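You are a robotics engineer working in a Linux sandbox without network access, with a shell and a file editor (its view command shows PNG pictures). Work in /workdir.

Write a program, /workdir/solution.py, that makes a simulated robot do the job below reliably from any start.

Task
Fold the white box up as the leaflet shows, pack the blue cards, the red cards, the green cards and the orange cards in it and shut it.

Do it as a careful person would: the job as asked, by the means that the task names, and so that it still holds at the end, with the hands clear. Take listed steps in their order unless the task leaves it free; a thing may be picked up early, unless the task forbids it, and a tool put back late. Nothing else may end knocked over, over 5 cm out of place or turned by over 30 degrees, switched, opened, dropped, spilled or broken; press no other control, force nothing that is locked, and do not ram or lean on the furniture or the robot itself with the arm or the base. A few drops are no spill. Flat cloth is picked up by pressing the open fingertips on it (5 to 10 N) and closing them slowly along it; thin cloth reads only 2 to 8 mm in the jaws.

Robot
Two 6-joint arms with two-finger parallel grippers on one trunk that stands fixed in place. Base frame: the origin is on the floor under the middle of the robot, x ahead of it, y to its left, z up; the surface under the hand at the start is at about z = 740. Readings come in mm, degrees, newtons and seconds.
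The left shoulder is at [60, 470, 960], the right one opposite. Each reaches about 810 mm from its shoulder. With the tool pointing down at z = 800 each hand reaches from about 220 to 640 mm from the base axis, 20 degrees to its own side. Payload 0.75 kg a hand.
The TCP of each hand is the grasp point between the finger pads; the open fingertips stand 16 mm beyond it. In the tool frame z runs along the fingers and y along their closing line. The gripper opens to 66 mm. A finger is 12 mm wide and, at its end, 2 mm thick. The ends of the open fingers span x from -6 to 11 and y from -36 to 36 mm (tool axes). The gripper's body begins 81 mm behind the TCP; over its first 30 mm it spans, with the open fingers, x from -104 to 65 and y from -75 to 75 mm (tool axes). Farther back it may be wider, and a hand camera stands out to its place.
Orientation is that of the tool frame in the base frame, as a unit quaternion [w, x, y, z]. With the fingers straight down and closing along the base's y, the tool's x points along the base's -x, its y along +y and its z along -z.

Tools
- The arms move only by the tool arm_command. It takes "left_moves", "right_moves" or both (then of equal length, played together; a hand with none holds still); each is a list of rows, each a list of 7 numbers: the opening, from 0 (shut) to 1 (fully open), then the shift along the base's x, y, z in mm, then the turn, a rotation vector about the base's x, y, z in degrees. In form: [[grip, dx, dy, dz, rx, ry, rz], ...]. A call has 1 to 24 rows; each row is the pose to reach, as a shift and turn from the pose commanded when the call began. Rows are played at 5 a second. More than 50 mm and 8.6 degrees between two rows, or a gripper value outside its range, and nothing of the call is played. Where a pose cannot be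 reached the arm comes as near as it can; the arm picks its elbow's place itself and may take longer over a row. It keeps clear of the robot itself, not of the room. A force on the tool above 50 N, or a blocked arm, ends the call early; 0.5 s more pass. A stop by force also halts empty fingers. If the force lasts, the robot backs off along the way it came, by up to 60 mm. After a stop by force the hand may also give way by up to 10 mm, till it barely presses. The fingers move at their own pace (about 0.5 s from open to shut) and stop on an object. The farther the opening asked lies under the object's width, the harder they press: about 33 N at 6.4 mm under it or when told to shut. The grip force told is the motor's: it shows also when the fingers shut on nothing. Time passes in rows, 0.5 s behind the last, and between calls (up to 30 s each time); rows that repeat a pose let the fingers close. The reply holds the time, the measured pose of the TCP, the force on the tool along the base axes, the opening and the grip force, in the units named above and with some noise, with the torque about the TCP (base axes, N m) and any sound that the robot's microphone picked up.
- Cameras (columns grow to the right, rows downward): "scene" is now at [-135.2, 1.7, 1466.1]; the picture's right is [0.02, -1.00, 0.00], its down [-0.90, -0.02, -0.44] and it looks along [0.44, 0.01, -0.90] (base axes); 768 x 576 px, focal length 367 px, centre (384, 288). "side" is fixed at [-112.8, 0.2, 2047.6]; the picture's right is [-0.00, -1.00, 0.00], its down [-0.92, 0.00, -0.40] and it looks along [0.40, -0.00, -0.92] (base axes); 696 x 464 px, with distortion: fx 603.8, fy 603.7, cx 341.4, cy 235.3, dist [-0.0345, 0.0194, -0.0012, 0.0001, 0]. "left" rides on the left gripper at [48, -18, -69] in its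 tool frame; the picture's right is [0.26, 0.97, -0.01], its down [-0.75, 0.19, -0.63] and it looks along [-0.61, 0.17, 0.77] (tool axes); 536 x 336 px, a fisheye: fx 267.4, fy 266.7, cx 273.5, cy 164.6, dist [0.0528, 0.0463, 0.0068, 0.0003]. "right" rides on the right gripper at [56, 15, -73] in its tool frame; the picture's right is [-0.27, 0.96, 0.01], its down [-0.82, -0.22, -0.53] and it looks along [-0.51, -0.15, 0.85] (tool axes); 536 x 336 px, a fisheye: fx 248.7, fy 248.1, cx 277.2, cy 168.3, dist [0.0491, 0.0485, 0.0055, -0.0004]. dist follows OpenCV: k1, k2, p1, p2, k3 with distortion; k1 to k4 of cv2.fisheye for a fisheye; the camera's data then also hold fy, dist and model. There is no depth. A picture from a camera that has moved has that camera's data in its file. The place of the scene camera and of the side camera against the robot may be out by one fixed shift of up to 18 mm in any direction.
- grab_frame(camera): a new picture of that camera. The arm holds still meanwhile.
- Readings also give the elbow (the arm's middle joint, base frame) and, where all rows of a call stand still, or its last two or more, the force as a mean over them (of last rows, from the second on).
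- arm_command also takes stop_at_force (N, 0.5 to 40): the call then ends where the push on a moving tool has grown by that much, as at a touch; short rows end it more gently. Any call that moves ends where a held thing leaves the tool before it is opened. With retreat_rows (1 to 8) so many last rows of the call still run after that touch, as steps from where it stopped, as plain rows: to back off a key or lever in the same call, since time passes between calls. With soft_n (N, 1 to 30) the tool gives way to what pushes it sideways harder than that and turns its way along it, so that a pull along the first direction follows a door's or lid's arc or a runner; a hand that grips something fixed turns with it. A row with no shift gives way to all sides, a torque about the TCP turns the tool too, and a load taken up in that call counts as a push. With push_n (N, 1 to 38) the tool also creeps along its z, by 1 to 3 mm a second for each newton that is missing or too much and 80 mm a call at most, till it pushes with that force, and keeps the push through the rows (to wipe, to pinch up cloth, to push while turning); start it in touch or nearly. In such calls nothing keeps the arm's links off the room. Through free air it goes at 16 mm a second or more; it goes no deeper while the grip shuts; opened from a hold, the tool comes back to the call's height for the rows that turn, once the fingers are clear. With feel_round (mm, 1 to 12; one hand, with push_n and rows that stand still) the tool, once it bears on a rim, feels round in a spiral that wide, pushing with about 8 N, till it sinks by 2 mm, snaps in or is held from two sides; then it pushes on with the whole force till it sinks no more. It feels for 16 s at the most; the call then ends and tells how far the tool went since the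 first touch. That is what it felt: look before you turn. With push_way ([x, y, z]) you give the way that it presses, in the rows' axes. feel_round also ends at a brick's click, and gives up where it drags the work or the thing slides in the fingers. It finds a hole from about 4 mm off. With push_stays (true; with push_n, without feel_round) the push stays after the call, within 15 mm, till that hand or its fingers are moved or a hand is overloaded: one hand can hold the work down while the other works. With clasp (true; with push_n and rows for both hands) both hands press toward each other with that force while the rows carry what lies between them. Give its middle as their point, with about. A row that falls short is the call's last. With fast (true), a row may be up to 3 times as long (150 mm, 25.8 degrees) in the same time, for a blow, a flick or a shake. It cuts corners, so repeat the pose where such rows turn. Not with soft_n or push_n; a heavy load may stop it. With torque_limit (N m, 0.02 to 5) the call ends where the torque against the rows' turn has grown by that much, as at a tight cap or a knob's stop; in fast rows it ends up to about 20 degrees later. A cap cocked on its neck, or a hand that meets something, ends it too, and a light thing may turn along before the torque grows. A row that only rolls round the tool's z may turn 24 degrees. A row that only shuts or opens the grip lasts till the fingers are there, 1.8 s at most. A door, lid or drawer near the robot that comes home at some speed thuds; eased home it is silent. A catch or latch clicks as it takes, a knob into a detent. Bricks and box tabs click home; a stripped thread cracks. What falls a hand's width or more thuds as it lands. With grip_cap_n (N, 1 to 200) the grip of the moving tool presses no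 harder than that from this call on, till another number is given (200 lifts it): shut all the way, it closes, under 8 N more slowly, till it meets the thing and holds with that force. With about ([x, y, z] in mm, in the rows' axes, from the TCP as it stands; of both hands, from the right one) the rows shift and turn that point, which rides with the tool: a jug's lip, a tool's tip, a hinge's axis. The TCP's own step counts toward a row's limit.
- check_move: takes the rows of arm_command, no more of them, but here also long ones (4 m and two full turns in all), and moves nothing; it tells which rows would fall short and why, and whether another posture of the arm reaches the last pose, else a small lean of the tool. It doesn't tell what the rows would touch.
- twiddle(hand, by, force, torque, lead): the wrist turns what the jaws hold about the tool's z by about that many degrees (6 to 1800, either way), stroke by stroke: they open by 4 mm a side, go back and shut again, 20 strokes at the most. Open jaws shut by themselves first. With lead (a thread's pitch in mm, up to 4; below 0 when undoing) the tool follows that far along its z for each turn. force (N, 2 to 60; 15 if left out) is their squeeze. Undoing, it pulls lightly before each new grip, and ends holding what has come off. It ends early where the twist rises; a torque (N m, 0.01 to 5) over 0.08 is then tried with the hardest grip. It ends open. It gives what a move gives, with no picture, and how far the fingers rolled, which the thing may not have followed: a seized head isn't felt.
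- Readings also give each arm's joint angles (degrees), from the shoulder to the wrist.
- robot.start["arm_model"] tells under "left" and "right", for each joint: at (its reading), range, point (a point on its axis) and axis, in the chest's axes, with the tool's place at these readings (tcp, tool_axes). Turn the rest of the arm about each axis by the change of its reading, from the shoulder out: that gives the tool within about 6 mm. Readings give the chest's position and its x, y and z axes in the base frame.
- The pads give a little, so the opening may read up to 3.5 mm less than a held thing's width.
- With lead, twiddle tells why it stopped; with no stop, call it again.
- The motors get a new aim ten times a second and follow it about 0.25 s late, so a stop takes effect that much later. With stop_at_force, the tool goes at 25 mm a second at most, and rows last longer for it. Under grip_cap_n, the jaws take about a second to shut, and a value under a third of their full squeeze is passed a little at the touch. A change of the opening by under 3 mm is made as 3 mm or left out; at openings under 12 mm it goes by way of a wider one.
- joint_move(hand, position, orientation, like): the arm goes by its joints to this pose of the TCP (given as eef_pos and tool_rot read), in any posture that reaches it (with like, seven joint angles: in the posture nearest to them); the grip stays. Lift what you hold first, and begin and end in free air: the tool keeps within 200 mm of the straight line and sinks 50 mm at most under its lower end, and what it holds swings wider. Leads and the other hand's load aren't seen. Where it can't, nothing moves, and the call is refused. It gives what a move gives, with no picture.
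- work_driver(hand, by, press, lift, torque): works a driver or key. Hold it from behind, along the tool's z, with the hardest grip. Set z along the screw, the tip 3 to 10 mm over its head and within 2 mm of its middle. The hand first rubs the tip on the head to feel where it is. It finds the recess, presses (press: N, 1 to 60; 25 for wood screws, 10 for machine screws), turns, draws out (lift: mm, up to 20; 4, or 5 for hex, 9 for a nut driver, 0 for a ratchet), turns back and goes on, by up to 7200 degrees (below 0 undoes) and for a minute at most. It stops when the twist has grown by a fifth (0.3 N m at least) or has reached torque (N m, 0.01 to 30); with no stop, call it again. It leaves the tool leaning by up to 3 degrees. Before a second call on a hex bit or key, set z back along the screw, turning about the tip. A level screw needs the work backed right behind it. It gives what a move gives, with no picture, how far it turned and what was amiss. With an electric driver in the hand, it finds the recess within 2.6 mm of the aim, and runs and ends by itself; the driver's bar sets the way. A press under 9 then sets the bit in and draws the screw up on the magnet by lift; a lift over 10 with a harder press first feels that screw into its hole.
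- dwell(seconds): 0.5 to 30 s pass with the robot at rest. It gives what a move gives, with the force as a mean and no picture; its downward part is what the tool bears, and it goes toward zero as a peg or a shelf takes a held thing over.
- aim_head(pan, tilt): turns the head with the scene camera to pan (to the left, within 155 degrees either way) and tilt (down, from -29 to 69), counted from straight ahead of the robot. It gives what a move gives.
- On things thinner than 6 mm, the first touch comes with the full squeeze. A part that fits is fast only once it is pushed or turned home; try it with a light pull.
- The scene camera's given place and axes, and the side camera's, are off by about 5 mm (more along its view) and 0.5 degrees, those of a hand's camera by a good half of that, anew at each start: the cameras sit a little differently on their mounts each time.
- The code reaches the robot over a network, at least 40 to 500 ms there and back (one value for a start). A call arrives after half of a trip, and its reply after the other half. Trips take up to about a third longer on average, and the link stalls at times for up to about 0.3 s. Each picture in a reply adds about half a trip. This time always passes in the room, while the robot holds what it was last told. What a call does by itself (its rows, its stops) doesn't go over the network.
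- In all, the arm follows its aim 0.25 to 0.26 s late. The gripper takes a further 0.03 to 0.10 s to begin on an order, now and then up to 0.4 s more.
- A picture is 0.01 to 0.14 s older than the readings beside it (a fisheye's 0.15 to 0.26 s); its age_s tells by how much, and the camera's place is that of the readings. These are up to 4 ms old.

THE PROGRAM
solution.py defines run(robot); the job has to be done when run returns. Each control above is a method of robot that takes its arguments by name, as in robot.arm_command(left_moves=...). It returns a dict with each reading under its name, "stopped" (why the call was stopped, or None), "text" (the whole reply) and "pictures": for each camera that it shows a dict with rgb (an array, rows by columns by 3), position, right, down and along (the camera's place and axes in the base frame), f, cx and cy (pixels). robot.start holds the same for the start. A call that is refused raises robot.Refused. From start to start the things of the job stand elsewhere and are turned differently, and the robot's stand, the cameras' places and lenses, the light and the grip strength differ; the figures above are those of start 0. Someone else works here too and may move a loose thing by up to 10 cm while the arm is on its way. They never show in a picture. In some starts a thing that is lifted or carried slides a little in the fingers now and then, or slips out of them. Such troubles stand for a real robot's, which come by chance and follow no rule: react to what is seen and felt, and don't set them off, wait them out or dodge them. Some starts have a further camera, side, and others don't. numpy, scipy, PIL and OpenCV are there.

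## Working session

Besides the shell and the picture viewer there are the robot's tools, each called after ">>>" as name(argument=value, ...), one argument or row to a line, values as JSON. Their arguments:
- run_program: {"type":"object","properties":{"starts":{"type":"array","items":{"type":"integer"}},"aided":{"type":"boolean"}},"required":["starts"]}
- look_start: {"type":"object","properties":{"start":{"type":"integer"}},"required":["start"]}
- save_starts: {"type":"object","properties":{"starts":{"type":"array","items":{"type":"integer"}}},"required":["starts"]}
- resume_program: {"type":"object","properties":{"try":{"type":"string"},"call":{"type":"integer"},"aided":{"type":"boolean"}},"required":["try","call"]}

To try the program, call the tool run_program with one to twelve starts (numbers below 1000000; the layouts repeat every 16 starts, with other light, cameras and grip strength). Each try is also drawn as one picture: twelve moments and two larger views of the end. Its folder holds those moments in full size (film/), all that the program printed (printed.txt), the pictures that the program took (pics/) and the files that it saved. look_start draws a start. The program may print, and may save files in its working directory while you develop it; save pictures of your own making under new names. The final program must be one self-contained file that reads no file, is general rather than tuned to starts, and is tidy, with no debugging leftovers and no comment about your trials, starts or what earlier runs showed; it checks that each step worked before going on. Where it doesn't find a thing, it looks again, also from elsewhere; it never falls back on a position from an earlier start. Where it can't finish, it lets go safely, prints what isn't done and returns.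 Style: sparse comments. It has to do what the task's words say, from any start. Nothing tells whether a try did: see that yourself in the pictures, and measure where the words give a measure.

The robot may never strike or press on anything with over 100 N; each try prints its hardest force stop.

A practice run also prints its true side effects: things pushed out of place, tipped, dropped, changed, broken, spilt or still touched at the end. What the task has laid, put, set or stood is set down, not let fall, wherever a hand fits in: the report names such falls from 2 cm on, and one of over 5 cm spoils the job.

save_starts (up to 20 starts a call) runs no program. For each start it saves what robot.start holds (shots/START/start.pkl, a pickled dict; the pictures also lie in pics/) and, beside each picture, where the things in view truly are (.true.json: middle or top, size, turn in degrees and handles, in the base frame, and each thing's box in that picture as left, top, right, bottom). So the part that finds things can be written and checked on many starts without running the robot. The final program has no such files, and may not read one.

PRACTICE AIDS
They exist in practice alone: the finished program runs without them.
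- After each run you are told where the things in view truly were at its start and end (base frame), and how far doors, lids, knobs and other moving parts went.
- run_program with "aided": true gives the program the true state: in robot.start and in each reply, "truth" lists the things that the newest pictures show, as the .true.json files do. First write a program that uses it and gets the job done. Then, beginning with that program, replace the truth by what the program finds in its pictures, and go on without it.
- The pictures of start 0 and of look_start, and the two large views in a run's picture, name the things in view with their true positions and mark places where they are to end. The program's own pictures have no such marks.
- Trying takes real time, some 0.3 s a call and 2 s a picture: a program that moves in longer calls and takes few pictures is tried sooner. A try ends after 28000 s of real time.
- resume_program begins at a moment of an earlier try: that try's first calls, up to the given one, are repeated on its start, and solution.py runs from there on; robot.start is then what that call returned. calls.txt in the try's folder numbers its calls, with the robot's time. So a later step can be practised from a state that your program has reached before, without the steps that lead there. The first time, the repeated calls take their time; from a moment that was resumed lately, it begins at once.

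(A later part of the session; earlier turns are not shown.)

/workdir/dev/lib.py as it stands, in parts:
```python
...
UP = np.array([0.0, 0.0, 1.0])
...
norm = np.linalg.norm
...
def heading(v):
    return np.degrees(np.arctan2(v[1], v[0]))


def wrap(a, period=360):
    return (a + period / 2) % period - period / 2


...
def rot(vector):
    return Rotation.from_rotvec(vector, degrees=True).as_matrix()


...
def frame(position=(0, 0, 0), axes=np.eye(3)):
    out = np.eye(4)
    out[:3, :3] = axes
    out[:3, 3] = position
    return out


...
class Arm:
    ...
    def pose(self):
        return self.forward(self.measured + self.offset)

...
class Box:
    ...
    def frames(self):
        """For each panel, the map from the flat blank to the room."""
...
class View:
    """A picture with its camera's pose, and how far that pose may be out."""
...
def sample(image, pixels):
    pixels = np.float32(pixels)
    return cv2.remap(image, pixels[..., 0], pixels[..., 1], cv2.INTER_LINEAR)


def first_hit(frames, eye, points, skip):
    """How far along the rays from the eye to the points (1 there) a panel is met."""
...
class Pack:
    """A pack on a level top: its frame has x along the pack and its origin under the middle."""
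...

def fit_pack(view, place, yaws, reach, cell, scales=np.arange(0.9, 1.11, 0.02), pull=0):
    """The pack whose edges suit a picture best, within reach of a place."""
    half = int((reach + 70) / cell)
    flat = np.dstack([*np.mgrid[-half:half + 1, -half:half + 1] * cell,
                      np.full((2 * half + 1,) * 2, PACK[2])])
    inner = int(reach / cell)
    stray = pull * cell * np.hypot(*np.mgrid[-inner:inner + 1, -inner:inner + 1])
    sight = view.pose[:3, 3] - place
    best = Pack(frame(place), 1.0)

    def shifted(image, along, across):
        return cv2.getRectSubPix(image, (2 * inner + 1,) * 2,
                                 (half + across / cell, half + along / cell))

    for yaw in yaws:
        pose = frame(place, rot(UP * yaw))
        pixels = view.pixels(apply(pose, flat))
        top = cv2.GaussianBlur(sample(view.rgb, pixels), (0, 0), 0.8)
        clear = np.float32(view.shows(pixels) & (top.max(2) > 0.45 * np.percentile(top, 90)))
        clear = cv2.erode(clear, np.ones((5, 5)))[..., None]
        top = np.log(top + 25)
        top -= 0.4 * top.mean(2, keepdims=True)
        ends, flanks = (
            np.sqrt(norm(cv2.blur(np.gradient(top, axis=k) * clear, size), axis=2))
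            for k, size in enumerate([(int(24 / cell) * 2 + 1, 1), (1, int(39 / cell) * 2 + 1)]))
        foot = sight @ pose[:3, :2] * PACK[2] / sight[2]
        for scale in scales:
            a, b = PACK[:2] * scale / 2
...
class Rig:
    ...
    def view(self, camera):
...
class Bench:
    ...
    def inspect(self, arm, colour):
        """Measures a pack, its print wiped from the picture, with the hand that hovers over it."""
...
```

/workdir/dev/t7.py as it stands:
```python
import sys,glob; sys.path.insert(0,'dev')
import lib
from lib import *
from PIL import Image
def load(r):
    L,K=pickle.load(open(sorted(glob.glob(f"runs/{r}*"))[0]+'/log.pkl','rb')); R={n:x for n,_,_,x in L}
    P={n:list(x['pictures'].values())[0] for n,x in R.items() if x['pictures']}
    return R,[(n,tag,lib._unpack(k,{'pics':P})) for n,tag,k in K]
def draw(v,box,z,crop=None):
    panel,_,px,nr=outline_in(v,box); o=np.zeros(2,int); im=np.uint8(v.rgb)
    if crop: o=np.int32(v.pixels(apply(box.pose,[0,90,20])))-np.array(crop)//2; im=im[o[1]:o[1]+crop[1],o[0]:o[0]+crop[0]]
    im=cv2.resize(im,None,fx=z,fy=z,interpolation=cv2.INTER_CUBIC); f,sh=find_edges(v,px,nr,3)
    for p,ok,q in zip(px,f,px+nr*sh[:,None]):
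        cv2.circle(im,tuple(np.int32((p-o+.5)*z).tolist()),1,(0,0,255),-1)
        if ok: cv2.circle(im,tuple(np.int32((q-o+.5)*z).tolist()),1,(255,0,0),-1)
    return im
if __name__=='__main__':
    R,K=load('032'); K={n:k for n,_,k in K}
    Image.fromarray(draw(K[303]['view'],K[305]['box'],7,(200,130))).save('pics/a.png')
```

```bash
cd /workdir && grep -n "def first_hit" -A22 src/b_vision.py; cat dev/t63.py; echo ------; cat dev/t65.py; echo ------; cat dev/t64.py; ls /tmp/*.pkl
```

```text
162:def first_hit(frames, eye, points, skip):
163-    """How far along the rays from the eye to the points (1 there) a panel is met."""
164-    nearest = np.full(len(points), np.inf)
165-    for k, pose in enumerate(frames):
166-        back = inv(pose)
167-        a = apply(back, eye)
168-        ray = apply(back, points) - a
169-        for level in (0, BOARD):
170-            t = (level - a[2]) / (ray[:, 2] + 1e-9)
171-            cell = np.clip((a[:2] + t[:, None] * ray[:, :2] - MAP_ORIGIN) * 2 + 0.5,
172-                           0, [679, 1079]).astype(int)
173-            hit = (PANEL_MAPS[k, cell[:, 1], cell[:, 0]] > 0) & (t > 0) & (skip != k)
174-            nearest[hit] = np.minimum(nearest[hit], t[hit])
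175-    return nearest
176-
177-
178-def outline_in(view, box):
179-    """Edge points of the box that stand against the table or show the board's brown core."""
180-    frames = np.array([*box.frames().values()])
181-    eye = view.pose[:3, 3]
182-    height = np.array([apply(inv(pose), eye)[2] for pose in frames])[EDGE_PANEL]
183-    axes, origin = frames[EDGE_PANEL, :3, :3], frames[EDGE_PANEL, :3, 3]
184-    flat = EDGE_POINT + np.outer(height > BOARD / 2, UP * BOARD)
import sys; sys.path.insert(0,'/workdir/dev')
from t7 import *
out=[]
for d in sorted(glob.glob('runs/0[6-9][0-9]_start*')):
    try: R,K=load(d[5:])
    except Exception as e: continue
    for n,tag,k in K:
        if tag=='inspect' and k['truth']:
            v=k['view']; t=k['truth'].get(k['colour']+' cards')
            out.append(dict(run=d[5:],n=n,data=v.data,pose=v.pose,pack=(k['pack'].pose,k['pack'].scale),colour=k['colour'],t=t,box=k['box'].pose,tb=k['truth']['white box']))
pickle.dump(out,open('/tmp/inspect.pkl','wb')); print(len(out))
------
import sys,inspect as I; sys.path.insert(0,'/workdir/dev')
from t7 import *
from multiprocessing import Pool
cv2.setNumThreads(1)
D=pickle.load(open('/tmp/inspect.pkl','rb'))
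S=I.getsource(lib.fit_pack)
old="top = cv2.GaussianBlur(sample(view.rgb, pixels), (0, 0), 0.8)"
V={'base':S}
import copy
def opened(k):
    def f(v,*a):
        w=copy.copy(v); w.rgb=cv2.morphologyEx(v.rgb,cv2.MORPH_OPEN,np.ones((k,k))); return fit_pack(w,*a)
    return f
F={'base':fit_pack,'o5':opened(5),'o7':opened(7)}
def one(i):
    d=D[i]; v=View(d['data']); v.pose=d['pose']; p=Pack(*d['pack']); o={}
    t=d['t']; off=d['box'][:2,3]-np.array(d['tb']['centre'][:2]); yaw=t['yaw']+90*(t['size'][1]>t['size'][0])
    for k,f in F.items():
        a=f(v,p.place,heading(p.pose[:,0])+np.arange(-90,90,5),40,2,(0.93,1,1.07),0.005)
        b=f(v,a.place,heading(a.pose[:,0])+np.arange(-4,5),5,1)
        e=(b.place[:2]-off-t['centre'][:2])@rot(UP*yaw)[:2,:2]
        o[k]=np.r_[e,wrap(heading(b.pose[:,0])-yaw,180),b.size[1]-sorted(t['size'])[1],a.score*100]
    o['moved']=norm(p.place[:2]-off-t['centre'][:2])
    return o
if __name__=='__main__':
    O=Pool(4).map(one,range(len(D))); pickle.dump(O,open('/tmp/insp_out.pkl','wb'))
    for k in F:
        A=np.array([o[k] for o in O if o['moved']<25]); print(k,len(A),np.median(A,0),np.percentile(abs(A),90,0),abs(A).max(0),np.sort(A[:,4])[:6],'moved',np.sort([o[k][4] for o in O if o['moved']>55]))
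    for d,o in zip(D,O):
        if o['moved']<40 and any(abs(o[k]-o['base'])[1:3].max()>1.5 for k in F): print(d['run'],d['n'],d['colour'],int(o['moved']),*[o[k].round() for k in F])
------
import sys; sys.path.insert(0,'/workdir/dev')
from t7 import *
D=pickle.load(open('/tmp/inspect.pkl','rb'))
ims=[]
for key in sys.argv[1:]:
    r,n=key.split(':'); d=[d for d in D if d['run']==r and d['n']==int(n)][0]
    v=View(d['data']); v.pose=d['pose']; p=Pack(*d['pack'])
    a=fit_pack(v,p.place,heading(p.pose[:,0])+np.arange(-90,90,5),40,2,(0.93,1,1.07),0.005)
    b=fit_pack(v,a.place,heading(a.pose[:,0])+np.arange(-4,5),5,1)
    print(key,p.place.round(),p.scale,a.place.round(),a.scale,a.score,b.place.round(),b.scale,d['t']['centre'],d['t']['size'])
    im=cv2.resize(np.uint8(v.rgb)[60:330,120:420],None,fx=2,fy=2,interpolation=cv2.INTER_CUBIC)
    for q,c in ((p,(0,255,0)),(b,(255,0,0))):
        cv2.polylines(im,[np.int32((v.pixels(q.footprint()+UP*18)-[120,60])*2)],True,c,1)
    ims.append(im)
Image.fromarray(np.hstack(ims)).save('/tmp/v.png')
/tmp/cand.pkl
/tmp/cands.pkl
/tmp/ck_blue.pkl
/tmp/ck_farbackear.pkl
/tmp/ck_farfrontear.pkl
/tmp/ck_farside.pkl
/tmp/ck_farwing.pkl
/tmp/ck_finding.pkl
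/tmp/ck_flap.pkl
/tmp/ck_green.pkl
/tmp/ck_laying.pkl
/tmp/ck_locking.pkl
/tmp/ck_nearbackear.pkl
/tmp/ck_nearfrontear.pkl
/tmp/ck_nearside.pkl
/tmp/ck_nearwing.pkl
/tmp/ck_orange.pkl
/tmp/ck_raising.pkl
/tmp/ck_red.pkl
/tmp/ck_shutting.pkl
/tmp/ck_squaring.pkl
/tmp/free.pkl
/tmp/insp_out.pkl
/tmp/inspect.pkl
/tmp/lead.pkl
/tmp/log.pkl
/tmp/packs.pkl
```

```bash
cd /workdir && cat dev/t30.py; echo -----; cat dev/t31.py; echo ----; cat dev/t51.py; cat build; nproc
```

```text
# dataset of pack-finding views -> /tmp/packs.pkl
import sys,os,json; sys.path.insert(0,'dev')
from t7 import *
D=[]
for d in sorted(glob.glob('runs/06[0479]*')+glob.glob('runs/0[7-9]*')):
    r=d[5:]
    try: R,K=load(r); cal=[k for n,t,k in K if t=='cal'][-1]
    except Exception as e: continue
    edge=table_front(cal['view'],cal['box'].pose[2,3]); last=None; n0=len(D)
    for n,t,k in K:
        T={c:k['truth'].get(c+' cards') for c in HUES}
        if t=='packs' and all(T.values()):
            key=str([T[c]['centre'] for c in HUES])+str(np.round(k['box'].pose[:2,3]/30))
            if key==last or (len(D)-n0>=3 and (len(k.get("taken",[]))%2==0 or len(D)-n0>=5)): continue
            last=key; D.append((r,n,k['view'].data,k['view'].pose,k['box'].pose,k['box'].angles,k.get('wanted',list(HUES)),k.get('taken',[]),T,k['truth']['white box']['centre'],edge))
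print(len(D))
for s in sorted(map(int,os.listdir('shots'))):
    st=pickle.load(open(f'shots/{s}/start.pkl','rb')); T={t['name']:t for t in json.load(open(f'shots/{s}/pics/000_scene.true.json'))['things']}
    v=View(st['pictures']['scene']); box=find_blank(v)
    if box is None or 'white box' not in T: print(s,'nobox'); continue
    TT={c:T.get(c+' cards') for c in HUES}; off=box.pose[:3,3]-T['white box']['centre']
    hid=lambda t:sample(v.layers[...,2],v.pixels(Pack(frame(t['centre']+off-UP*8,rot(UP*t['yaw'])),1.5).face()-UP*9)).mean()>0.02
    D.append(('shot%d'%s,0,v.data,v.pose,box.pose,box.angles,[c for c in HUES if TT[c] and not hid(TT[c])],[],TT,T['white box']['centre'],table_front(v,box.pose[2,3])))
pickle.dump(D,open('/tmp/packs.pkl','wb')); print(len(D))
-----
import sys,time; sys.path.insert(0,'dev')
from t7 import *
from multiprocessing import Pool
cv2.setNumThreads(1)
D=pickle.load(open('/tmp/packs.pkl','rb'))
LSA=lib.linear_sum_assignment; LP=lib.likely_packs
def f(d):
    r,n,data,pose,bp,ang,wanted,taken,T,bc,edge=d; v=View(data); v.pose=pose; box=Box(bp,ang); off=bp[:2,3]-bc[:2]; t0=time.process_time(); M=[]; Q=[]
    if not wanted: return r,n,[],[],0
    lib.linear_sum_assignment=lambda m:(M.append(-m),LSA(m))[1]; lib.likely_packs=lambda *a:(Q.extend(LP(*a)),Q)[1]
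    P=spot_packs(v,box,edge,wanted,taken); bad=[]; C=[]
    for c in wanted:
        if c not in P: bad.append(c+' none'); continue
        e=norm(P[c].place[:2]-off-T[c]['centre'][:2]); y=wrap(heading(P[c].pose[:,0])-T[c]['yaw']-90*(T[c]['size'][1]>T[c]['size'][0]),180)
        if e>18 or abs(y)>12: bad.append('%s e%d y%d'%(c,e,y))
    for k,(q,pr,cl) in enumerate(Q):
        e={c:norm(q.place[:2]-off-T[c]['centre'][:2]) for c in HUES if T[c]}; c=min(e,key=e.get); tint,con=stands_out(v,box,q)
        C.append(dict(r=r,n=n,c=c,k=k,xy=q.place[:2].astype(int),s=q.score,pr=pr,cl=cl,con=con,h=np.angle(tint,deg=True),t=abs(tint),e=e[c],w=c in wanted))
    return r,n,bad,C,time.process_time()-t0
O=Pool(2).map(f,D)
print('; '.join('%s:%d %s'%(r,n,','.join(bad)) for r,n,bad,C,t in O if bad)); print('time',np.mean([o[4] for o in O]))
pickle.dump([o[3] for o in O],open('/tmp/cand.pkl','wb'))
----
import sys,time; sys.path.insert(0,'dev')
from t7 import *
from multiprocessing import Pool
cv2.setNumThreads(1)
def f(d):
    r=d[5:]; out=[]; ins=[]; N=0
    try: R,K=load(r)
    except Exception: return out,ins,N
    for n,t,k in K:
        T={c:k['truth'].get(c+' cards') for c in HUES}
        if t not in('packs','inspect'): continue
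        off=k['box'].pose[:2,3]-k['truth']['white box']['centre'][:2]
        err=lambda p,c:(int(norm(p.place[:2]-off-T[c]['centre'][:2])),int(wrap(heading(p.pose[:,0])-T[c]['yaw']-90*(T[c]['size'][1]>T[c]['size'][0]),180)))
        if t=='packs' and 'wanted' in k and all(T.values()):
            N+=1; P=spot_packs(k['view'],k['box'],k['wanted'],k['taken'])
            for c in k['wanted']:
                e=err(P[c],c) if c in P else None
                if not e or e[0]>18 or abs(e[1])>12: out.append((r,n,c,e,np.int32(T[c]['centre']).tolist()))
        if t=='inspect' and T[k['colour']]:
            p=k['pack']; q=fit_pack(k['view'],p.place,heading(p.pose[:, 0]) + np.arange(-90, 90, 5),40,2,(0.93,1,1.07),0.005)
            tint,con=stands_out(k['view'],k['box'],q)
            ins.append((round(float(q.score),2),r,n,k['colour'],err(p,k['colour']),err(q,k['colour'])))
    return out,ins,N
if __name__=='__main__':
    O=Pool(2).map(f,sorted(d for a in sys.argv[1:] for d in glob.glob('runs/'+a+'*')),1)
    print(sum(o[2] for o in O),*[x for o in O for x in o[0]],sep='\n')
    I=sorted(x for o in O for x in o[1]); ok=lambda x:x[5][0]<8 and abs(x[5][1])<6
    print(len(I),'good',*[x for x in I if ok(x)][:10],'bad',*[x for x in I if not ok(x)],sep='\n ')
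#!/usr/bin/env python3
# ./build            -> final solution.py (debug lines stripped)
# ./build e3 [RUN:ckpt] -> dev build with dev/hook.py and dev/e3.py (main(job, resumed)); prints try/call to resume
import sys,glob,re,zlib,base64,pickle,os
os.chdir('/workdir')
src=''.join(open(f).read() for f in sorted(glob.glob('src/*.py')))
open('dev/lib.py','w').write(src+open('dev/hook.py').read().replace("open('log.txt', 'w')","__import__('sys').stdout"))
if len(sys.argv)==1:
    src=''.join(l for l in src.splitlines(True) if not re.match(r'\s*(DBG|SHOW|CKPT|PIC|KEEP)\(',l))
else:
    res=None
    if len(sys.argv)>2:
        r,c=sys.argv[2].split(':'); d=sorted(glob.glob(f'runs/{r}' if '_' in r else f'runs/{r}_*'))[-1]; b=open(f'{d}/ck_{c}.pkl','rb').read()
        res=(c,base64.b64encode(zlib.compress(b)).decode()); print('resume',d,'call',pickle.loads(b)[0])
    src+=open('dev/hook.py').read()+'RESUME = %r\n'%(res,)+'UNTIL = %r\nTRIES = %s\n'%(os.environ.get('UNTIL'),os.environ.get('TRIES',3))+open('dev/prim.py').read()+open(f'dev/{sys.argv[1]}.py').read()
compile(src,'solution.py','exec')
open('solution.py','w').write(src)
2
```

```bash
cd /workdir && TRIES=5 ./build all && sed -i "s/box=k\['box'\].pose,/box=k['box'].pose,ang=k['box'].angles,/" dev/t63.py && timeout 500 python3 dev/t63.py && cat > dev/t66.py <<'E'
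import sys,inspect as I; sys.path.insert(0,'/workdir/dev')
from t7 import *
from multiprocessing import Pool
cv2.setNumThreads(1)
D=pickle.load(open('/tmp/inspect.pkl','rb'))
S=I.getsource(lib.fit_pack).replace('(view, place,','(view, box, place,')
def variant(expr):
    s=S.replace("    best = Pack(frame(place), 1.0)\n","""    best = Pack(frame(place), 1.0)
    board = first_hit(box.frames().values(), view.pose[:3, 3], place + flat.reshape(-1, 3), -1).reshape(flat.shape[:2])
    board = np.float32(%s)
"""%expr).replace("        clear = cv2.erode(","        clear *= sample(board, (flat @ pose[:3,:3].T)[..., 1::-1] / cell + half) < 0.5\n        clear = cv2.erode(")
    g=dict(vars(lib)); exec(s,g); return g['fit_pack']
F={'base':variant('board<0'),'all':variant('board<9'),'rim':variant('cv2.morphologyEx(np.uint8(board<9),cv2.MORPH_GRADIENT,np.ones((3,3)))|(board<1)')}
def one(i):
    d=D[i]; v=View(d['data']); v.pose=d['pose']; p=Pack(*d['pack']); o={}; box=Box(d['box'],d['ang'])
    v.rgb=cv2.morphologyEx(v.rgb,cv2.MORPH_OPEN,np.ones((7,7)))
    t=d['t']; off=d['box'][:2,3]-np.array(d['tb']['centre'][:2]); yaw=t['yaw']+90*(t['size'][1]>t['size'][0])
    for k,f in F.items():
        a=f(v,box,p.place,heading(p.pose[:,0])+np.arange(-90,90,5),40,2,(0.93,1,1.07),0.005)
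        b=f(v,box,a.place,heading(a.pose[:,0])+np.arange(-4,5),5,1)
        e=(b.place[:2]-off-t['centre'][:2])@rot(UP*yaw)[:2,:2]
        o[k]=np.r_[e,wrap(heading(b.pose[:,0])-yaw,180),b.size[1]-sorted(t['size'])[1],a.score*100]
    o['moved']=norm(p.place[:2]-off-t['centre'][:2])
    return o
if __name__=='__main__':
    O=Pool(2).map(one,range(len(D))); pickle.dump(O,open('/tmp/insp_out.pkl','wb'))
    for k in F:
        A=np.array([o[k] for o in O if o['moved']<25]); print(k,len(A),np.median(A,0),np.percentile(abs(A),90,0),abs(A).max(0),np.sort(A[:,4])[:6],'moved',np.sort([o[k][4] for o in O if o['moved']>55]))
    for d,o in zip(D,O):
        if o['moved']<40 and any(abs(o[k]-o['base'])[1:3].max()>1.5 for k in F): print(d['run'],d['n'],d['colour'],int(o['moved']),*[o[k].round() for k in F])
E
timeout 560 python3 dev/t66.py
```

```text
603
base 578 [  0.   -0.1   0.   -0.4 239. ] [  5.2   3.8   1.    1.3 282.5] [ 30.2   6.9   2.    6.3 323.9] [147.7 150.  155.9 157.7 158.8 159.1] moved [ 83.2  84.7  87.1  89.5  97.2 100.6 101.  106.1 108.3 111.3 111.4 112.3 116.7 116.8 118.  125.6 126.3 130.8 147.2 151.8 162.9 223.5]
all 578 [  0.   -0.1   0.   -0.4 238.8] [  5.2   3.8   1.    1.3 282.4] [ 30.2   6.9   2.    6.3 323.9] [147.7 150.  155.9 157.7 158.8 159.1] moved [ 67.4  69.1  71.8  83.2  83.2  84.7  87.1  97.2 100.6 101.  106.1 112.3 116.8 117.4 118.  125.6 126.3 130.8 147.2 151.8 162.9 223.5]
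rim 578 [  0.1  -0.1   0.   -0.4 238.8] [  5.2   3.8   1.    1.3 282.4] [ 30.2   6.9   2.    6.3 323.9] [147.7 150.  155.9 157.7 158.8 159.1] moved [ 79.9  82.1  83.2  83.2  83.5  84.7  87.1  97.2 100.6 101.  106.1 112.3 116.2 116.8 118.  125.6 126.3 130.8 147.2 151.8 162.9 223.5]
090_start93 475 orange 26 [  9.  19. -89.   3. 192.] [  9.  19. -89.   3. 183.] [ 21.   2.   0.  -1. 182.]
```

```bash
cd /workdir && TRIES=5 ./build all && timeout 200 ./dry | tail -8; timeout 300 ./smoke | tail -5; TRIES=5 ./build all
```

```text
179 ['r'] locking lock_front:6>flatten:21 {'hands': 17}
254 ['r'] farwing fold_flap:15>hold:2 {'hands': 13}
261 ['r'] farwing fold_flap:25>withdraw:3 {'hands': 9}
DONE
dry ok: 380 moves, 1023 s
569 shut (-73 -305 223) d(-73 -251 168) F(-1 0 -2) g66.0 | 
577 look [77, -43, -58] err 0.7 0.1 y0.1 fs+83 ns+62 flap+48 nbe+68| 
577 AGAIN shutting the lid
578 DONE
```

>>> run_program(
  starts=[90,98,88,96,94,101,93,70,102,103,104,105],
  aided=true,
)

```text
start 90: the program ran to its end; ended at 1021 s after 513 calls; force stops 0; side effects: none; picture: runs/091_start90/film.png
truly, at the start (base frame, mm): white box middle [457.0, -26.0, 741.0], turned -6.0 degrees; blue cards middle [320.0, 466.0, 747.0], turned 177.0 degrees; white box inside top [457.0, -24.0, 742.0], turned -6.0 degrees; red cards middle [404.0, -343.0, 747.0], turned 112.0 degrees; green cards middle [333.0, 378.0, 747.0], turned -19.0 degrees; orange cards middle [633.0, -312.0, 747.0], turned -35.0 degrees; white box left lid wing middle [360.0, 196.0, 741.0], turned to 0.0 degrees (shut 90.0, open 0.0); white box left front ear middle [315.0, -119.0, 741.0], turned to -0.0 degrees (shut 90.0, open 0.0); white box lid middle [479.0, 180.0, 741.0], turned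 to 0.0 degrees (shut 90.0, open 0.0); white box left back ear middle [338.0, 93.0, 741.0], turned to 0.0 degrees (shut 90.0, open 0.0); white box lid flap middle [490.0, 276.0, 741.0], turned to 0.0 degrees (shut 90.0, open 0.0); white box wall top middle [443.0, -159.0, 741.0], turned to -0.0 degrees (shut 90.0, open 0.0); white box inner wall middle [440.0, -186.0, 741.0], turned to -0.0 degrees (shut 90.0, open 0.0); white box front wall middle [446.0, -131.0, 741.0], turned to -0.0 degrees (shut 90.0, open 0.0); white box left side middle [327.0, -12.0, 741.0], turned to 0.0 degrees (shut 90.0, open 0.0); white box back wall middle [469.0, 80.0, 741.0], turned to -0.0 degrees (shut 90.0, open 0.0)
truly, at the end (base frame, mm): white box middle [404.0, -29.0, 741.0], turned 0.0 degrees; blue cards middle [364.0, -23.0, 750.0], turned -90.0 degrees; white box inside top [404.0, -27.0, 742.0], turned 0.0 degrees; red cards middle [443.0, -27.0, 750.0], turned -91.0 degrees; green cards middle [444.0, -19.0, 767.0], turned 90.0 degrees; orange cards middle [363.0, -22.0, 767.0], turned 89.0 degrees; white box left front ear middle [326.0, -107.0, 766.0], turned to 89.6 degrees (shut 90.0, open 0.0); white box wall top middle [404.0, -108.0, 790.0], turned to 85.6 degrees (shut 90.0, open 0.0); white box front wall middle [404.0, -111.0, 765.0], turned to 89.4 degrees (shut 90.0, open 0.0); white box inner wall middle [404.0, -104.0, 766.0], turned to 93.8 degrees (shut 90.0, open 0.0); white box lid flap middle [404.0, -99.0, 769.0], turned to 86.6 degrees (shut 90.0, open 0.0); white box left back ear middle [325.0, 50.0, 765.0], turned to 89.6 degrees (shut 90.0, open 0.0); white box right front ear middle [482.0, -108.0, 766.0], turned to 89.6 degrees (shut 90.0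, open 0.0); white box back wall middle [405.0, 54.0, 765.0], turned to 87.5 degrees (shut 90.0, open 0.0); white box left side middle [297.0, -29.0, 765.0], turned to 89.2 degrees (shut 90.0, open 0.0); white box left lid wing middle [302.0, -25.0, 770.0], turned to 88.7 degrees (shut 90.0, open 0.0)
truly, parts that move: white box left lid wing turns from 90 (shut) to 0 (open) degrees: 0 at the start, -0.1 to 172 on the way, 88.7 at the end; white box left front ear turns from 90 (shut) to 0 (open) degrees: -0 at the start, -2.5 to 172 on the way, 89.6 at the end; white box lid turns from 90 (shut) to 0 (open) degrees: 0 at the start, -2.2 to 92.8 on the way, 92.8 at the end; white box left back ear turns from 90 (shut) to 0 (open) degrees: 0 at the start, -19.2 to 172 on the way, 89.6 at the end; white box lid flap turns from 90 (shut) to 0 (open) degrees: 0 at the start, 0 to 117.7 on the way, 86.6 at the end; white box wall top turns from 90 (shut) to 0 (open) degrees: -0 at the start, -0 to 153.7 on the way, 85.6 at the end; white box inner wall turns from 90 (shut) to 0 (open) degrees: -0 at the start, -0 to 110.2 on the way, 93.8 at the end; white box front wall turns from 90 (shut) to 0 (open) degrees: -0 at the start, -0.1 to 91.5 on the way, 89.4 at the end
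DONE

start 98: the program ran to its end; ended at 1068 s after 526 calls; force stops 0; side effects: none; picture: runs/091_start98/film.png
truly, at the start (base frame, mm): white box middle [397.0, -72.0, 749.0], turned 14.0 degrees; blue cards middle [385.0, -375.0, 757.0], turned 126.0 degrees; white box inside top [397.0, -70.0, 750.0], turned 14.0 degrees; red cards middle [650.0, -230.0, 757.0], turned 118.0 degrees; green cards middle [271.0, 359.0, 757.0], turned -46.0 degrees; orange cards middle [431.0, 387.0, 757.0], turned -110.0 degrees; white box front wall middle [423.0, -175.0, 749.0], turned to -0.0 degrees (shut 90.0, open 0.0); white box wall top middle [430.0, -202.0, 749.0], turned to -0.0 degrees (shut 90.0, open 0.0); white box lid middle [346.0, 129.0, 749.0], turned to 0.0 degrees (shut 90.0, open 0.0); white box inner wall middle [437.0, -229.0, 749.0], turned to -0.0 degrees (shut 90.0, open 0.0); white box left front ear middle [296.0, -208.0, 749.0], turned to -0.0 degrees (shut 90.0, open 0.0); white box lid flap middle [322.0, 222.0, 749.0], turned to 0.0 degrees (shut 90.0, open 0.0); white box left lid wing middle [228.0, 102.0, 749.0], turned to 0.0 degrees (shut 90.0, open 0.0); white box left side middle [270.0, -104.0, 749.0], turned to 0.0 degrees (shut 90.0, open 0.0); white box back wall middle [371.0, 31.0, 749.0], turned to -0.0 degrees (shut 90.0, open 0.0); white box right lid wing middle [462.0, 162.0, 749.0], turned to 0.0 degrees (shut 90.0, open 0.0)
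truly, at the end (base frame, mm): white box middle [403.0, -26.0, 749.0], turned 0.0 degrees; blue cards middle [362.0, -24.0, 760.0], turned -90.0 degrees; white box inside top [403.0, -24.0, 750.0], turned 0.0 degrees; red cards middle [442.0, -21.0, 760.0], turned -90.0 degrees; green cards middle [444.0, -15.0, 778.0], turned 90.0 degrees; orange cards middle [361.0, -18.0, 778.0], turned -90.0 degrees; white box left front ear middle [326.0, -104.0, 774.0], turned to 89.6 degrees (shut 90.0, open 0.0); white box wall top middle [403.0, -104.0, 798.0], turned to 86.2 degrees (shut 90.0, open 0.0); white box front wall middle [403.0, -107.0, 774.0], turned to 89.4 degrees (shut 90.0, open 0.0); white box inner wall middle [403.0, -100.0, 774.0], turned to 93.0 degrees (shut 90.0, open 0.0); white box lid flap middle [403.0, -96.0, 776.0], turned to 87.0 degrees (shut 90.0, open 0.0); white box left back ear middle [324.0, 52.0, 774.0], turned to 90.3 degrees (shut 90.0, open 0.0); white box right front ear middle [481.0, -104.0, 774.0], turned to 89.6 degrees (shut 90.0, open 0.0); white box left side middle [296.0, -26.0, 774.0], turned to 89.3 degrees (shut 90.0, open 0.0); white box back wall middle [403.0, 57.0, 774.0], turned to 88.0 degrees (shut 90.0, open 0.0); white box left lid wing middle [301.0, -22.0, 778.0], turned to 89.0 degrees (shut 90.0, open 0.0)
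truly, parts that move: white box front wall turns from 90 (shut) to 0 (open) degrees: -0 at the start, -0 to 91.5 on the way, 89.4 at the end; white box wall top turns from 90 (shut) to 0 (open) degrees: -0 at the start, -0 to 158.1 on the way, 86.2 at the end; white box lid turns from 90 (shut) to 0 (open) degrees: 0 at the start, -2.1 to 92.7 on the way, 92.7 at the end; white box inner wall turns from 90 (shut) to 0 (open) degrees: -0 at the start, -0 to 108.6 on the way, 93 at the end; white box left front ear turns from 90 (shut) to 0 (open) degrees: -0 at the start, -1.3 to 172 on the way, 89.6 at the end; white box lid flap turns from 90 (shut) to 0 (open) degrees: 0 at the start, 0 to 123.9 on the way, 87 at the end; white box left lid wing turns from 90 (shut) to 0 (open) degrees: 0 at the start, 0 to 172 on the way, 89 at the end; white box left side turns from 90 (shut) to 0 (open) degrees: 0 at the start, 0 to 135.1 on the way, 89.3 at the end
DONE

start 88: the program ran to its end; ended at 1315 s after 617 calls; force stops 0; side effects: none; picture: runs/091_start88/film.png
truly, at the start (base frame, mm): white box middle [478.0, -23.0, 750.0], turned 19.0 degrees; blue cards middle [368.0, 361.0, 758.0], turned -49.0 degrees; white box inside top [477.0, -22.0, 752.0], turned 19.0 degrees; red cards middle [499.0, 390.0, 758.0], turned 26.0 degrees; green cards middle [380.0, -296.0, 758.0], turned 159.0 degrees; orange cards middle [551.0, -263.0, 758.0], turned 110.0 degrees; white box left front ear middle [389.0, -168.0, 750.0], turned to -0.0 degrees (shut 90.0, open 0.0); white box left side middle [354.0, -67.0, 750.0], turned to 0.0 degrees (shut 90.0, open 0.0); white box left lid wing middle [295.0, 136.0, 750.0], turned to 0.0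 degrees (shut 90.0, open 0.0); white box left back ear middle [319.0, 33.0, 750.0], turned to 0.0 degrees (shut 90.0, open 0.0); white box front wall middle [513.0, -124.0, 750.0], turned to -0.0 degrees (shut 90.0, open 0.0); white box lid middle [410.0, 172.0, 750.0], turned to 0.0 degrees (shut 90.0, open 0.0); white box wall top middle [522.0, -150.0, 750.0], turned to -0.0 degrees (shut 90.0, open 0.0); white box lid flap middle [378.0, 264.0, 750.0], turned to 0.0 degrees (shut 90.0, open 0.0); white box inner wall middle [531.0, -176.0, 750.0], turned to -0.0 degrees (shut 90.0, open 0.0); white box back wall middle [443.0, 77.0, 750.0], turned to -0.0 degrees (shut 90.0, open 0.0)
truly, at the end (base frame, mm): white box middle [411.0, -30.0, 750.0], turned 0.0 degrees; blue cards middle [371.0, -22.0, 761.0], turned -91.0 degrees; white box inside top [411.0, -28.0, 752.0], turned 0.0 degrees; red cards middle [453.0, -24.0, 761.0], turned 89.0 degrees; green cards middle [451.0, -21.0, 778.0], turned 90.0 degrees; orange cards middle [369.0, -21.0, 778.0], turned -90.0 degrees; white box left front ear middle [334.0, -108.0, 775.0], turned to 89.6 degrees (shut 90.0, open 0.0); white box wall top middle [411.0, -109.0, 799.0], turned to 89.5 degrees (shut 90.0, open 0.0); white box front wall middle [411.0, -112.0, 775.0], turned to 89.4 degrees (shut 90.0, open 0.0); white box inner wall middle [411.0, -105.0, 775.0], turned to 89.7 degrees (shut 90.0, open 0.0); white box lid flap middle [411.0, -100.0, 774.0], turned to 85.3 degrees (shut 90.0, open 0.0); white box left back ear middle [333.0, 49.0, 775.0], turned to 89.4 degrees (shut 90.0, open 0.0); white box right front ear middle [488.0, -109.0, 775.0], turned to 89.6 degrees (shut 90.0, open 0.0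); white box left side middle [305.0, -29.0, 775.0], turned to 89.8 degrees (shut 90.0, open 0.0); white box left lid wing middle [309.0, -25.0, 778.0], turned to 90.3 degrees (shut 90.0, open 0.0); white box back wall middle [412.0, 53.0, 775.0], turned to 87.6 degrees (shut 90.0, open 0.0)
truly, parts that move: white box left front ear turns from 90 (shut) to 0 (open) degrees: -0 at the start, -1.6 to 172 on the way, 89.6 at the end; white box left side turns from 90 (shut) to 0 (open) degrees: 0 at the start, 0 to 135.5 on the way, 89.8 at the end; white box left lid wing turns from 90 (shut) to 0 (open) degrees: 0 at the start, 0 to 172 on the way, 90.3 at the end; white box left back ear turns from 90 (shut) to 0 (open) degrees: 0 at the start, -9.4 to 172 on the way, 89.4 at the end; white box front wall turns from 90 (shut) to 0 (open) degrees: -0 at the start, -0 to 91.5 on the way, 89.4 at the end; white box lid turns from 90 (shut) to 0 (open) degrees: 0 at the start, -0.8 to 94.4 on the way, 94.4 at the end; white box wall top turns from 90 (shut) to 0 (open) degrees: -0 at the start, -0 to 155.7 on the way, 89.5 at the end; white box lid flap turns from 90 (shut) to 0 (open) degrees: 0 at the start, 0 to 122.7 on the way, 85.3 at the end
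DONE

start 96: the program ran to its end; ended at 1171 s after 599 calls; force stops 0; side effects: none; picture: runs/091_start96/film.png
truly, at the start (base frame, mm): white box middle [396.0, -119.0, 742.0], turned -13.0 degrees; blue cards middle [296.0, -354.0, 750.0], turned 15.0 degrees; white box inside top [396.0, -117.0, 743.0], turned -13.0 degrees; red cards middle [373.0, 264.0, 750.0], turned -36.0 degrees; green cards middle [515.0, -391.0, 750.0], turned -160.0 degrees; orange cards middle [445.0, 348.0, 750.0], turned 169.0 degrees; white box right front ear middle [498.0, -254.0, 742.0], turned to -0.0 degrees (shut 90.0, open 0.0); white box inner wall middle [358.0, -276.0, 742.0], turned to -0.0 degrees (shut 90.0, open 0.0); white box wall top middle [365.0, -250.0, 742.0], turned to -0.0 degrees (shut 90.0, open 0.0); white box front wall middle [371.0, -222.0, 742.0], turned to -0.0 degrees (shut 90.0, open 0.0); white box right side middle [523.0, -149.0, 742.0], turned to 0.0 degrees (shut 90.0, open 0.0); white box left lid wing middle [327.0, 114.0, 742.0], turned to 0.0 degrees (shut 90.0, open 0.0); white box left back ear middle [293.0, 14.0, 742.0], turned to 0.0 degrees (shut 90.0, open 0.0); box leaflet middle [726.0, -198.0, 873.0], turned -88.0 degrees; white box lid middle [444.0, 83.0, 742.0], turned to 0.0 degrees (shut 90.0, open 0.0); white box back wall middle [420.0, -16.0, 742.0], turned to -0.0 degrees (shut 90.0, open 0.0)
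truly, at the end (base frame, mm): white box middle [403.0, -34.0, 742.0], turned -1.0 degrees; blue cards middle [363.0, -28.0, 753.0], turned -92.0 degrees; white box inside top [404.0, -32.0, 743.0], turned -1.0 degrees; red cards middle [442.0, -24.0, 753.0], turned 89.0 degrees; green cards middle [446.0, -27.0, 772.0], turned 89.0 degrees; orange cards middle [361.0, -22.0, 772.0], turned -91.0 degrees; white box left front ear middle [324.0, -110.0, 767.0], turned to 89.6 degrees (shut 90.0, open 0.0); white box wall top middle [402.0, -112.0, 791.0], turned to 88.2 degrees (shut 90.0, open 0.0); white box front wall middle [402.0, -115.0, 767.0], turned to 89.4 degrees (shut 90.0, open 0.0); white box inner wall middle [402.0, -108.0, 767.0], turned to 91.0 degrees (shut 90.0, open 0.0); white box lid flap middle [402.0, -104.0, 767.0], turned to 86.0 degrees (shut 90.0, open 0.0); white box left back ear middle [326.0, 46.0, 767.0], turned to 89.4 degrees (shut 90.0, open 0.0); white box right front ear middle [479.0, -114.0, 767.0], turned to 89.6 degrees (shut 90.0, open 0.0); white box left side middle [297.0, -31.0, 767.0], turned to 89.6 degrees (shut 90.0, open 0.0); white box left lid wing middle [301.0, -27.0, 770.0], turned to 89.2 degrees (shut 90.0, open 0.0); white box back wall middle [405.0, 49.0, 767.0], turned to 87.5 degrees (shut 90.0, open 0.0)
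truly, parts that move: white box right front ear turns from 90 (shut) to 0 (open) degrees: -0 at the start, -1.4 to 172 on the way, 89.6 at the end; white box inner wall turns from 90 (shut) to 0 (open) degrees: -0 at the start, -0 to 107.3 on the way, 91 at the end; white box wall top turns from 90 (shut) to 0 (open) degrees: -0 at the start, -0.1 to 157.8 on the way, 88.2 at the end; white box front wall turns from 90 (shut) to 0 (open) degrees: -0 at the start, -0 to 91.5 on the way, 89.4 at the end; white box right side turns from 90 (shut) to 0 (open) degrees: 0 at the start, -0.1 to 135.2 on the way, 89.4 at the end; white box left lid wing turns from 90 (shut) to 0 (open) degrees: 0 at the start, 0 to 172 on the way, 89.2 at the end; white box left back ear turns from 90 (shut) to 0 (open) degrees: 0 at the start, -12.1 to 172 on the way, 89.4 at the end; white box lid turns from 90 (shut) to 0 (open) degrees: 0 at the start, -4.3 to 93.7 on the way, 93.7 at the end
DONE

start 94: the program ran to its end; ended at 1290 s after 532 calls; force stops 0; side effects: none; picture: runs/091_start94/film.png
truly, at the start (base frame, mm): white box middle [425.0, -101.0, 748.0], turned -5.0 degrees; blue cards middle [399.0, 328.0, 757.0], turned 85.0 degrees; white box inside top [425.0, -100.0, 750.0], turned -5.0 degrees; red cards middle [622.0, 289.0, 757.0], turned -141.0 degrees; green cards middle [274.0, -397.0, 757.0], turned -91.0 degrees; orange cards middle [496.0, -389.0, 757.0], turned 33.0 degrees; white box wall top middle [413.0, -235.0, 748.0], turned to -0.0 degrees (shut 90.0, open 0.0); white box inner wall middle [410.0, -262.0, 748.0], turned to -0.0 degrees (shut 90.0, open 0.0); white box left front ear middle [285.0, -196.0, 748.0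], turned to -0.0 degrees (shut 90.0, open 0.0); white box front wall middle [415.0, -207.0, 748.0], turned to -0.0 degrees (shut 90.0, open 0.0); white box left side middle [295.0, -89.0, 748.0], turned to 0.0 degrees (shut 90.0, open 0.0); white box left lid wing middle [325.0, 119.0, 748.0], turned to 0.0 degrees (shut 90.0, open 0.0); white box left back ear middle [305.0, 16.0, 748.0], turned to 0.0 degrees (shut 90.0, open 0.0); white box right front ear middle [546.0, -221.0, 748.0], turned to -0.0 degrees (shut 90.0, open 0.0); white box lid middle [445.0, 105.0, 748.0], turned to 0.0 degrees (shut 90.0, open 0.0); white box back wall middle [435.0, 4.0, 748.0], turned to -0.0 degrees (shut 90.0, open 0.0)
truly, at the end (base frame, mm): white box middle [397.0, -29.0, 748.0], turned -3.0 degrees; blue cards middle [358.0, -24.0, 760.0], turned 87.0 degrees; white box inside top [397.0, -27.0, 750.0], turned -3.0 degrees; red cards middle [441.0, -13.0, 760.0], turned 88.0 degrees; green cards middle [437.0, -24.0, 779.0], turned 87.0 degrees; orange cards middle [357.0, -15.0, 779.0], turned -93.0 degrees; white box left front ear middle [317.0, -104.0, 773.0], turned to 89.6 degrees (shut 90.0, open 0.0); white box wall top middle [394.0, -107.0, 798.0], turned to 85.6 degrees (shut 90.0, open 0.0); white box front wall middle [394.0, -111.0, 773.0], turned to 89.4 degrees (shut 90.0, open 0.0); white box inner wall middle [394.0, -103.0, 774.0], turned to 93.5 degrees (shut 90.0, open 0.0); white box lid flap middle [394.0, -99.0, 774.0], turned to 86.0 degrees (shut 90.0, open 0.0); white box left back ear middle [322.0, 53.0, 773.0], turned to 89.5 degrees (shut 90.0, open 0.0); white box right front ear middle [471.0, -111.0, 773.0], turned to 89.6 degrees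 (shut 90.0, open 0.0); white box left side middle [291.0, -24.0, 773.0], turned to 90.6 degrees (shut 90.0, open 0.0); white box back wall middle [401.0, 54.0, 773.0], turned to 87.5 degrees (shut 90.0, open 0.0); white box left lid wing middle [295.0, -20.0, 777.0], turned to 89.5 degrees (shut 90.0, open 0.0)
truly, parts that move: white box wall top turns from 90 (shut) to 0 (open) degrees: -0 at the start, -0 to 157.4 on the way, 85.6 at the end; white box inner wall turns from 90 (shut) to 0 (open) degrees: -0 at the start, -0 to 112.3 on the way, 93.5 at the end; white box left front ear turns from 90 (shut) to 0 (open) degrees: -0 at the start, -1.3 to 172 on the way, 89.6 at the end; white box front wall turns from 90 (shut) to 0 (open) degrees: -0 at the start, -0 to 91.5 on the way, 89.4 at the end; white box left side turns from 90 (shut) to 0 (open) degrees: 0 at the start, 0 to 135 on the way, 90.6 at the end; white box left lid wing turns from 90 (shut) to 0 (open) degrees: 0 at the start, 0 to 171.1 on the way, 89.5 at the end; white box left back ear turns from 90 (shut) to 0 (open) degrees: 0 at the start, -12.1 to 172 on the way, 89.5 at the end; white box right front ear turns from 90 (shut) to 0 (open) degrees: -0 at the start, -0.7 to 172 on the way, 89.6 at the end
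DONE

start 101: the program ran to its end; ended at 1216 s after 629 calls; force stops 0; side effects: cardpack green was dropped, not set down; green cards was let fall 6 cm into its place; picture: runs/091_start101/film.png
truly, at the start (base frame, mm): white box middle [432.0, -111.0, 732.0], turned 2.0 degrees; blue cards middle [328.0, 316.0, 739.0], turned -85.0 degrees; white box inside top [432.0, -109.0, 733.0], turned 2.0 degrees; red cards middle [560.0, -346.0, 739.0], turned -24.0 degrees; green cards middle [459.0, 366.0, 739.0], turned 69.0 degrees; orange cards middle [374.0, -366.0, 739.0], turned 114.0 degrees; white box front wall middle [436.0, -217.0, 732.0], turned to -0.0 degrees (shut 90.0, open 0.0); white box left front ear middle [305.0, -224.0, 732.0], turned to -0.0 degrees (shut 90.0, open 0.0); white box wall top middle [437.0, -245.0, 732.0], turned to -0.0 degrees (shut 90.0, open 0.0); white box left side middle [301.0, -116.0, 732.0], turned to 0.0 degrees (shut 90.0, open 0.0); white box inner wall middle [438.0, -272.0, 732.0], turned to -0.0 degrees (shut 90.0, open 0.0); white box back wall middle [428.0, -5.0, 732.0], turned to -0.0 degrees (shut 90.0, open 0.0); white box left back ear middle [297.0, -11.0, 732.0], turned to 0.0 degrees (shut 90.0, open 0.0); white box right front ear middle [567.0, -213.0, 732.0], turned to -0.0 degrees (shut 90.0, open 0.0); white box right side middle [563.0, -106.0, 732.0], turned to 0.0 degrees (shut 90.0, open 0.0); white box left lid wing middle [303.0, 94.0, 732.0], turned to 0.0 degrees (shut 90.0, open 0.0)
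truly, at the end (base frame, mm): white box middle [405.0, -29.0, 732.0], turned 0.0 degrees; blue cards middle [363.0, -21.0, 742.0], turned 89.0 degrees; white box inside top [405.0, -27.0, 733.0], turned 0.0 degrees; red cards middle [443.0, -30.0, 742.0], turned 90.0 degrees; green cards middle [427.0, 64.0, 742.0], turned 82.0 degrees; orange cards middle [360.0, -363.0, 739.0], turned 1.0 degrees; white box lid flap middle [404.0, 264.0, 750.0], turned to 61.6 degrees (shut 90.0, open 0.0); white box left lid wing middle [302.0, 181.0, 751.0], turned to 89.5 degrees (shut 90.0, open 0.0); white box lid middle [404.0, 178.0, 732.0], turned to 0.0 degrees (shut 90.0, open 0.0); white box left front ear middle [328.0, -107.0, 756.0], turned to 89.6 degrees (shut 90.0, open 0.0); white box wall top middle [405.0, -107.0, 781.0], turned to 87.1 degrees (shut 90.0, open 0.0); white box front wall middle [405.0, -111.0, 757.0], turned to 89.4 degrees (shut 90.0, open 0.0); white box inner wall middle [405.0, -104.0, 757.0], turned to 92.1 degrees (shut 90.0, open 0.0); white box right lid wing middle [506.0, 182.0, 751.0], turned to 90.5 degrees (shut 90.0, open 0.0); white box left back ear middle [325.0, 53.0, 756.0], turned to 82.1 degrees (shut 90.0, open 0.0); white box right front ear middle [482.0, -107.0, 757.0], turned to 89.6 degrees (shut 90.0, open 0.0)
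truly, parts that move: white box front wall turns from 90 (shut) to 0 (open) degrees: -0 at the start, -0 to 91.5 on the way, 89.4 at the end; white box left front ear turns from 90 (shut) to 0 (open) degrees: -0 at the start, -2 to 172 on the way, 89.6 at the end; white box wall top turns from 90 (shut) to 0 (open) degrees: -0 at the start, -0 to 157.2 on the way, 87.1 at the end; white box left side turns from 90 (shut) to 0 (open) degrees: 0 at the start, 0 to 135.4 on the way, 90.6 at the end; white box inner wall turns from 90 (shut) to 0 (open) degrees: -0 at the start, -0 to 111 on the way, 92.1 at the end; white box back wall turns from 90 (shut) to 0 (open) degrees: -0 at the start, -1.6 to 10.3 on the way, -0 at the end; white box left back ear turns from 90 (shut) to 0 (open) degrees: 0 at the start, -10.7 to 172 on the way, 82.1 at the end; white box right front ear turns from 90 (shut) to 0 (open) degrees: -0 at the start, -2.2 to 172 on the way, 89.6 at the end
folding the flap: the near side slipped off the fingers
packing the red cards: the red cards are not between the fingers
packing the green cards: the green cards slipped out of the fingers
packing the green cards: the green cards are nowhere to be seen
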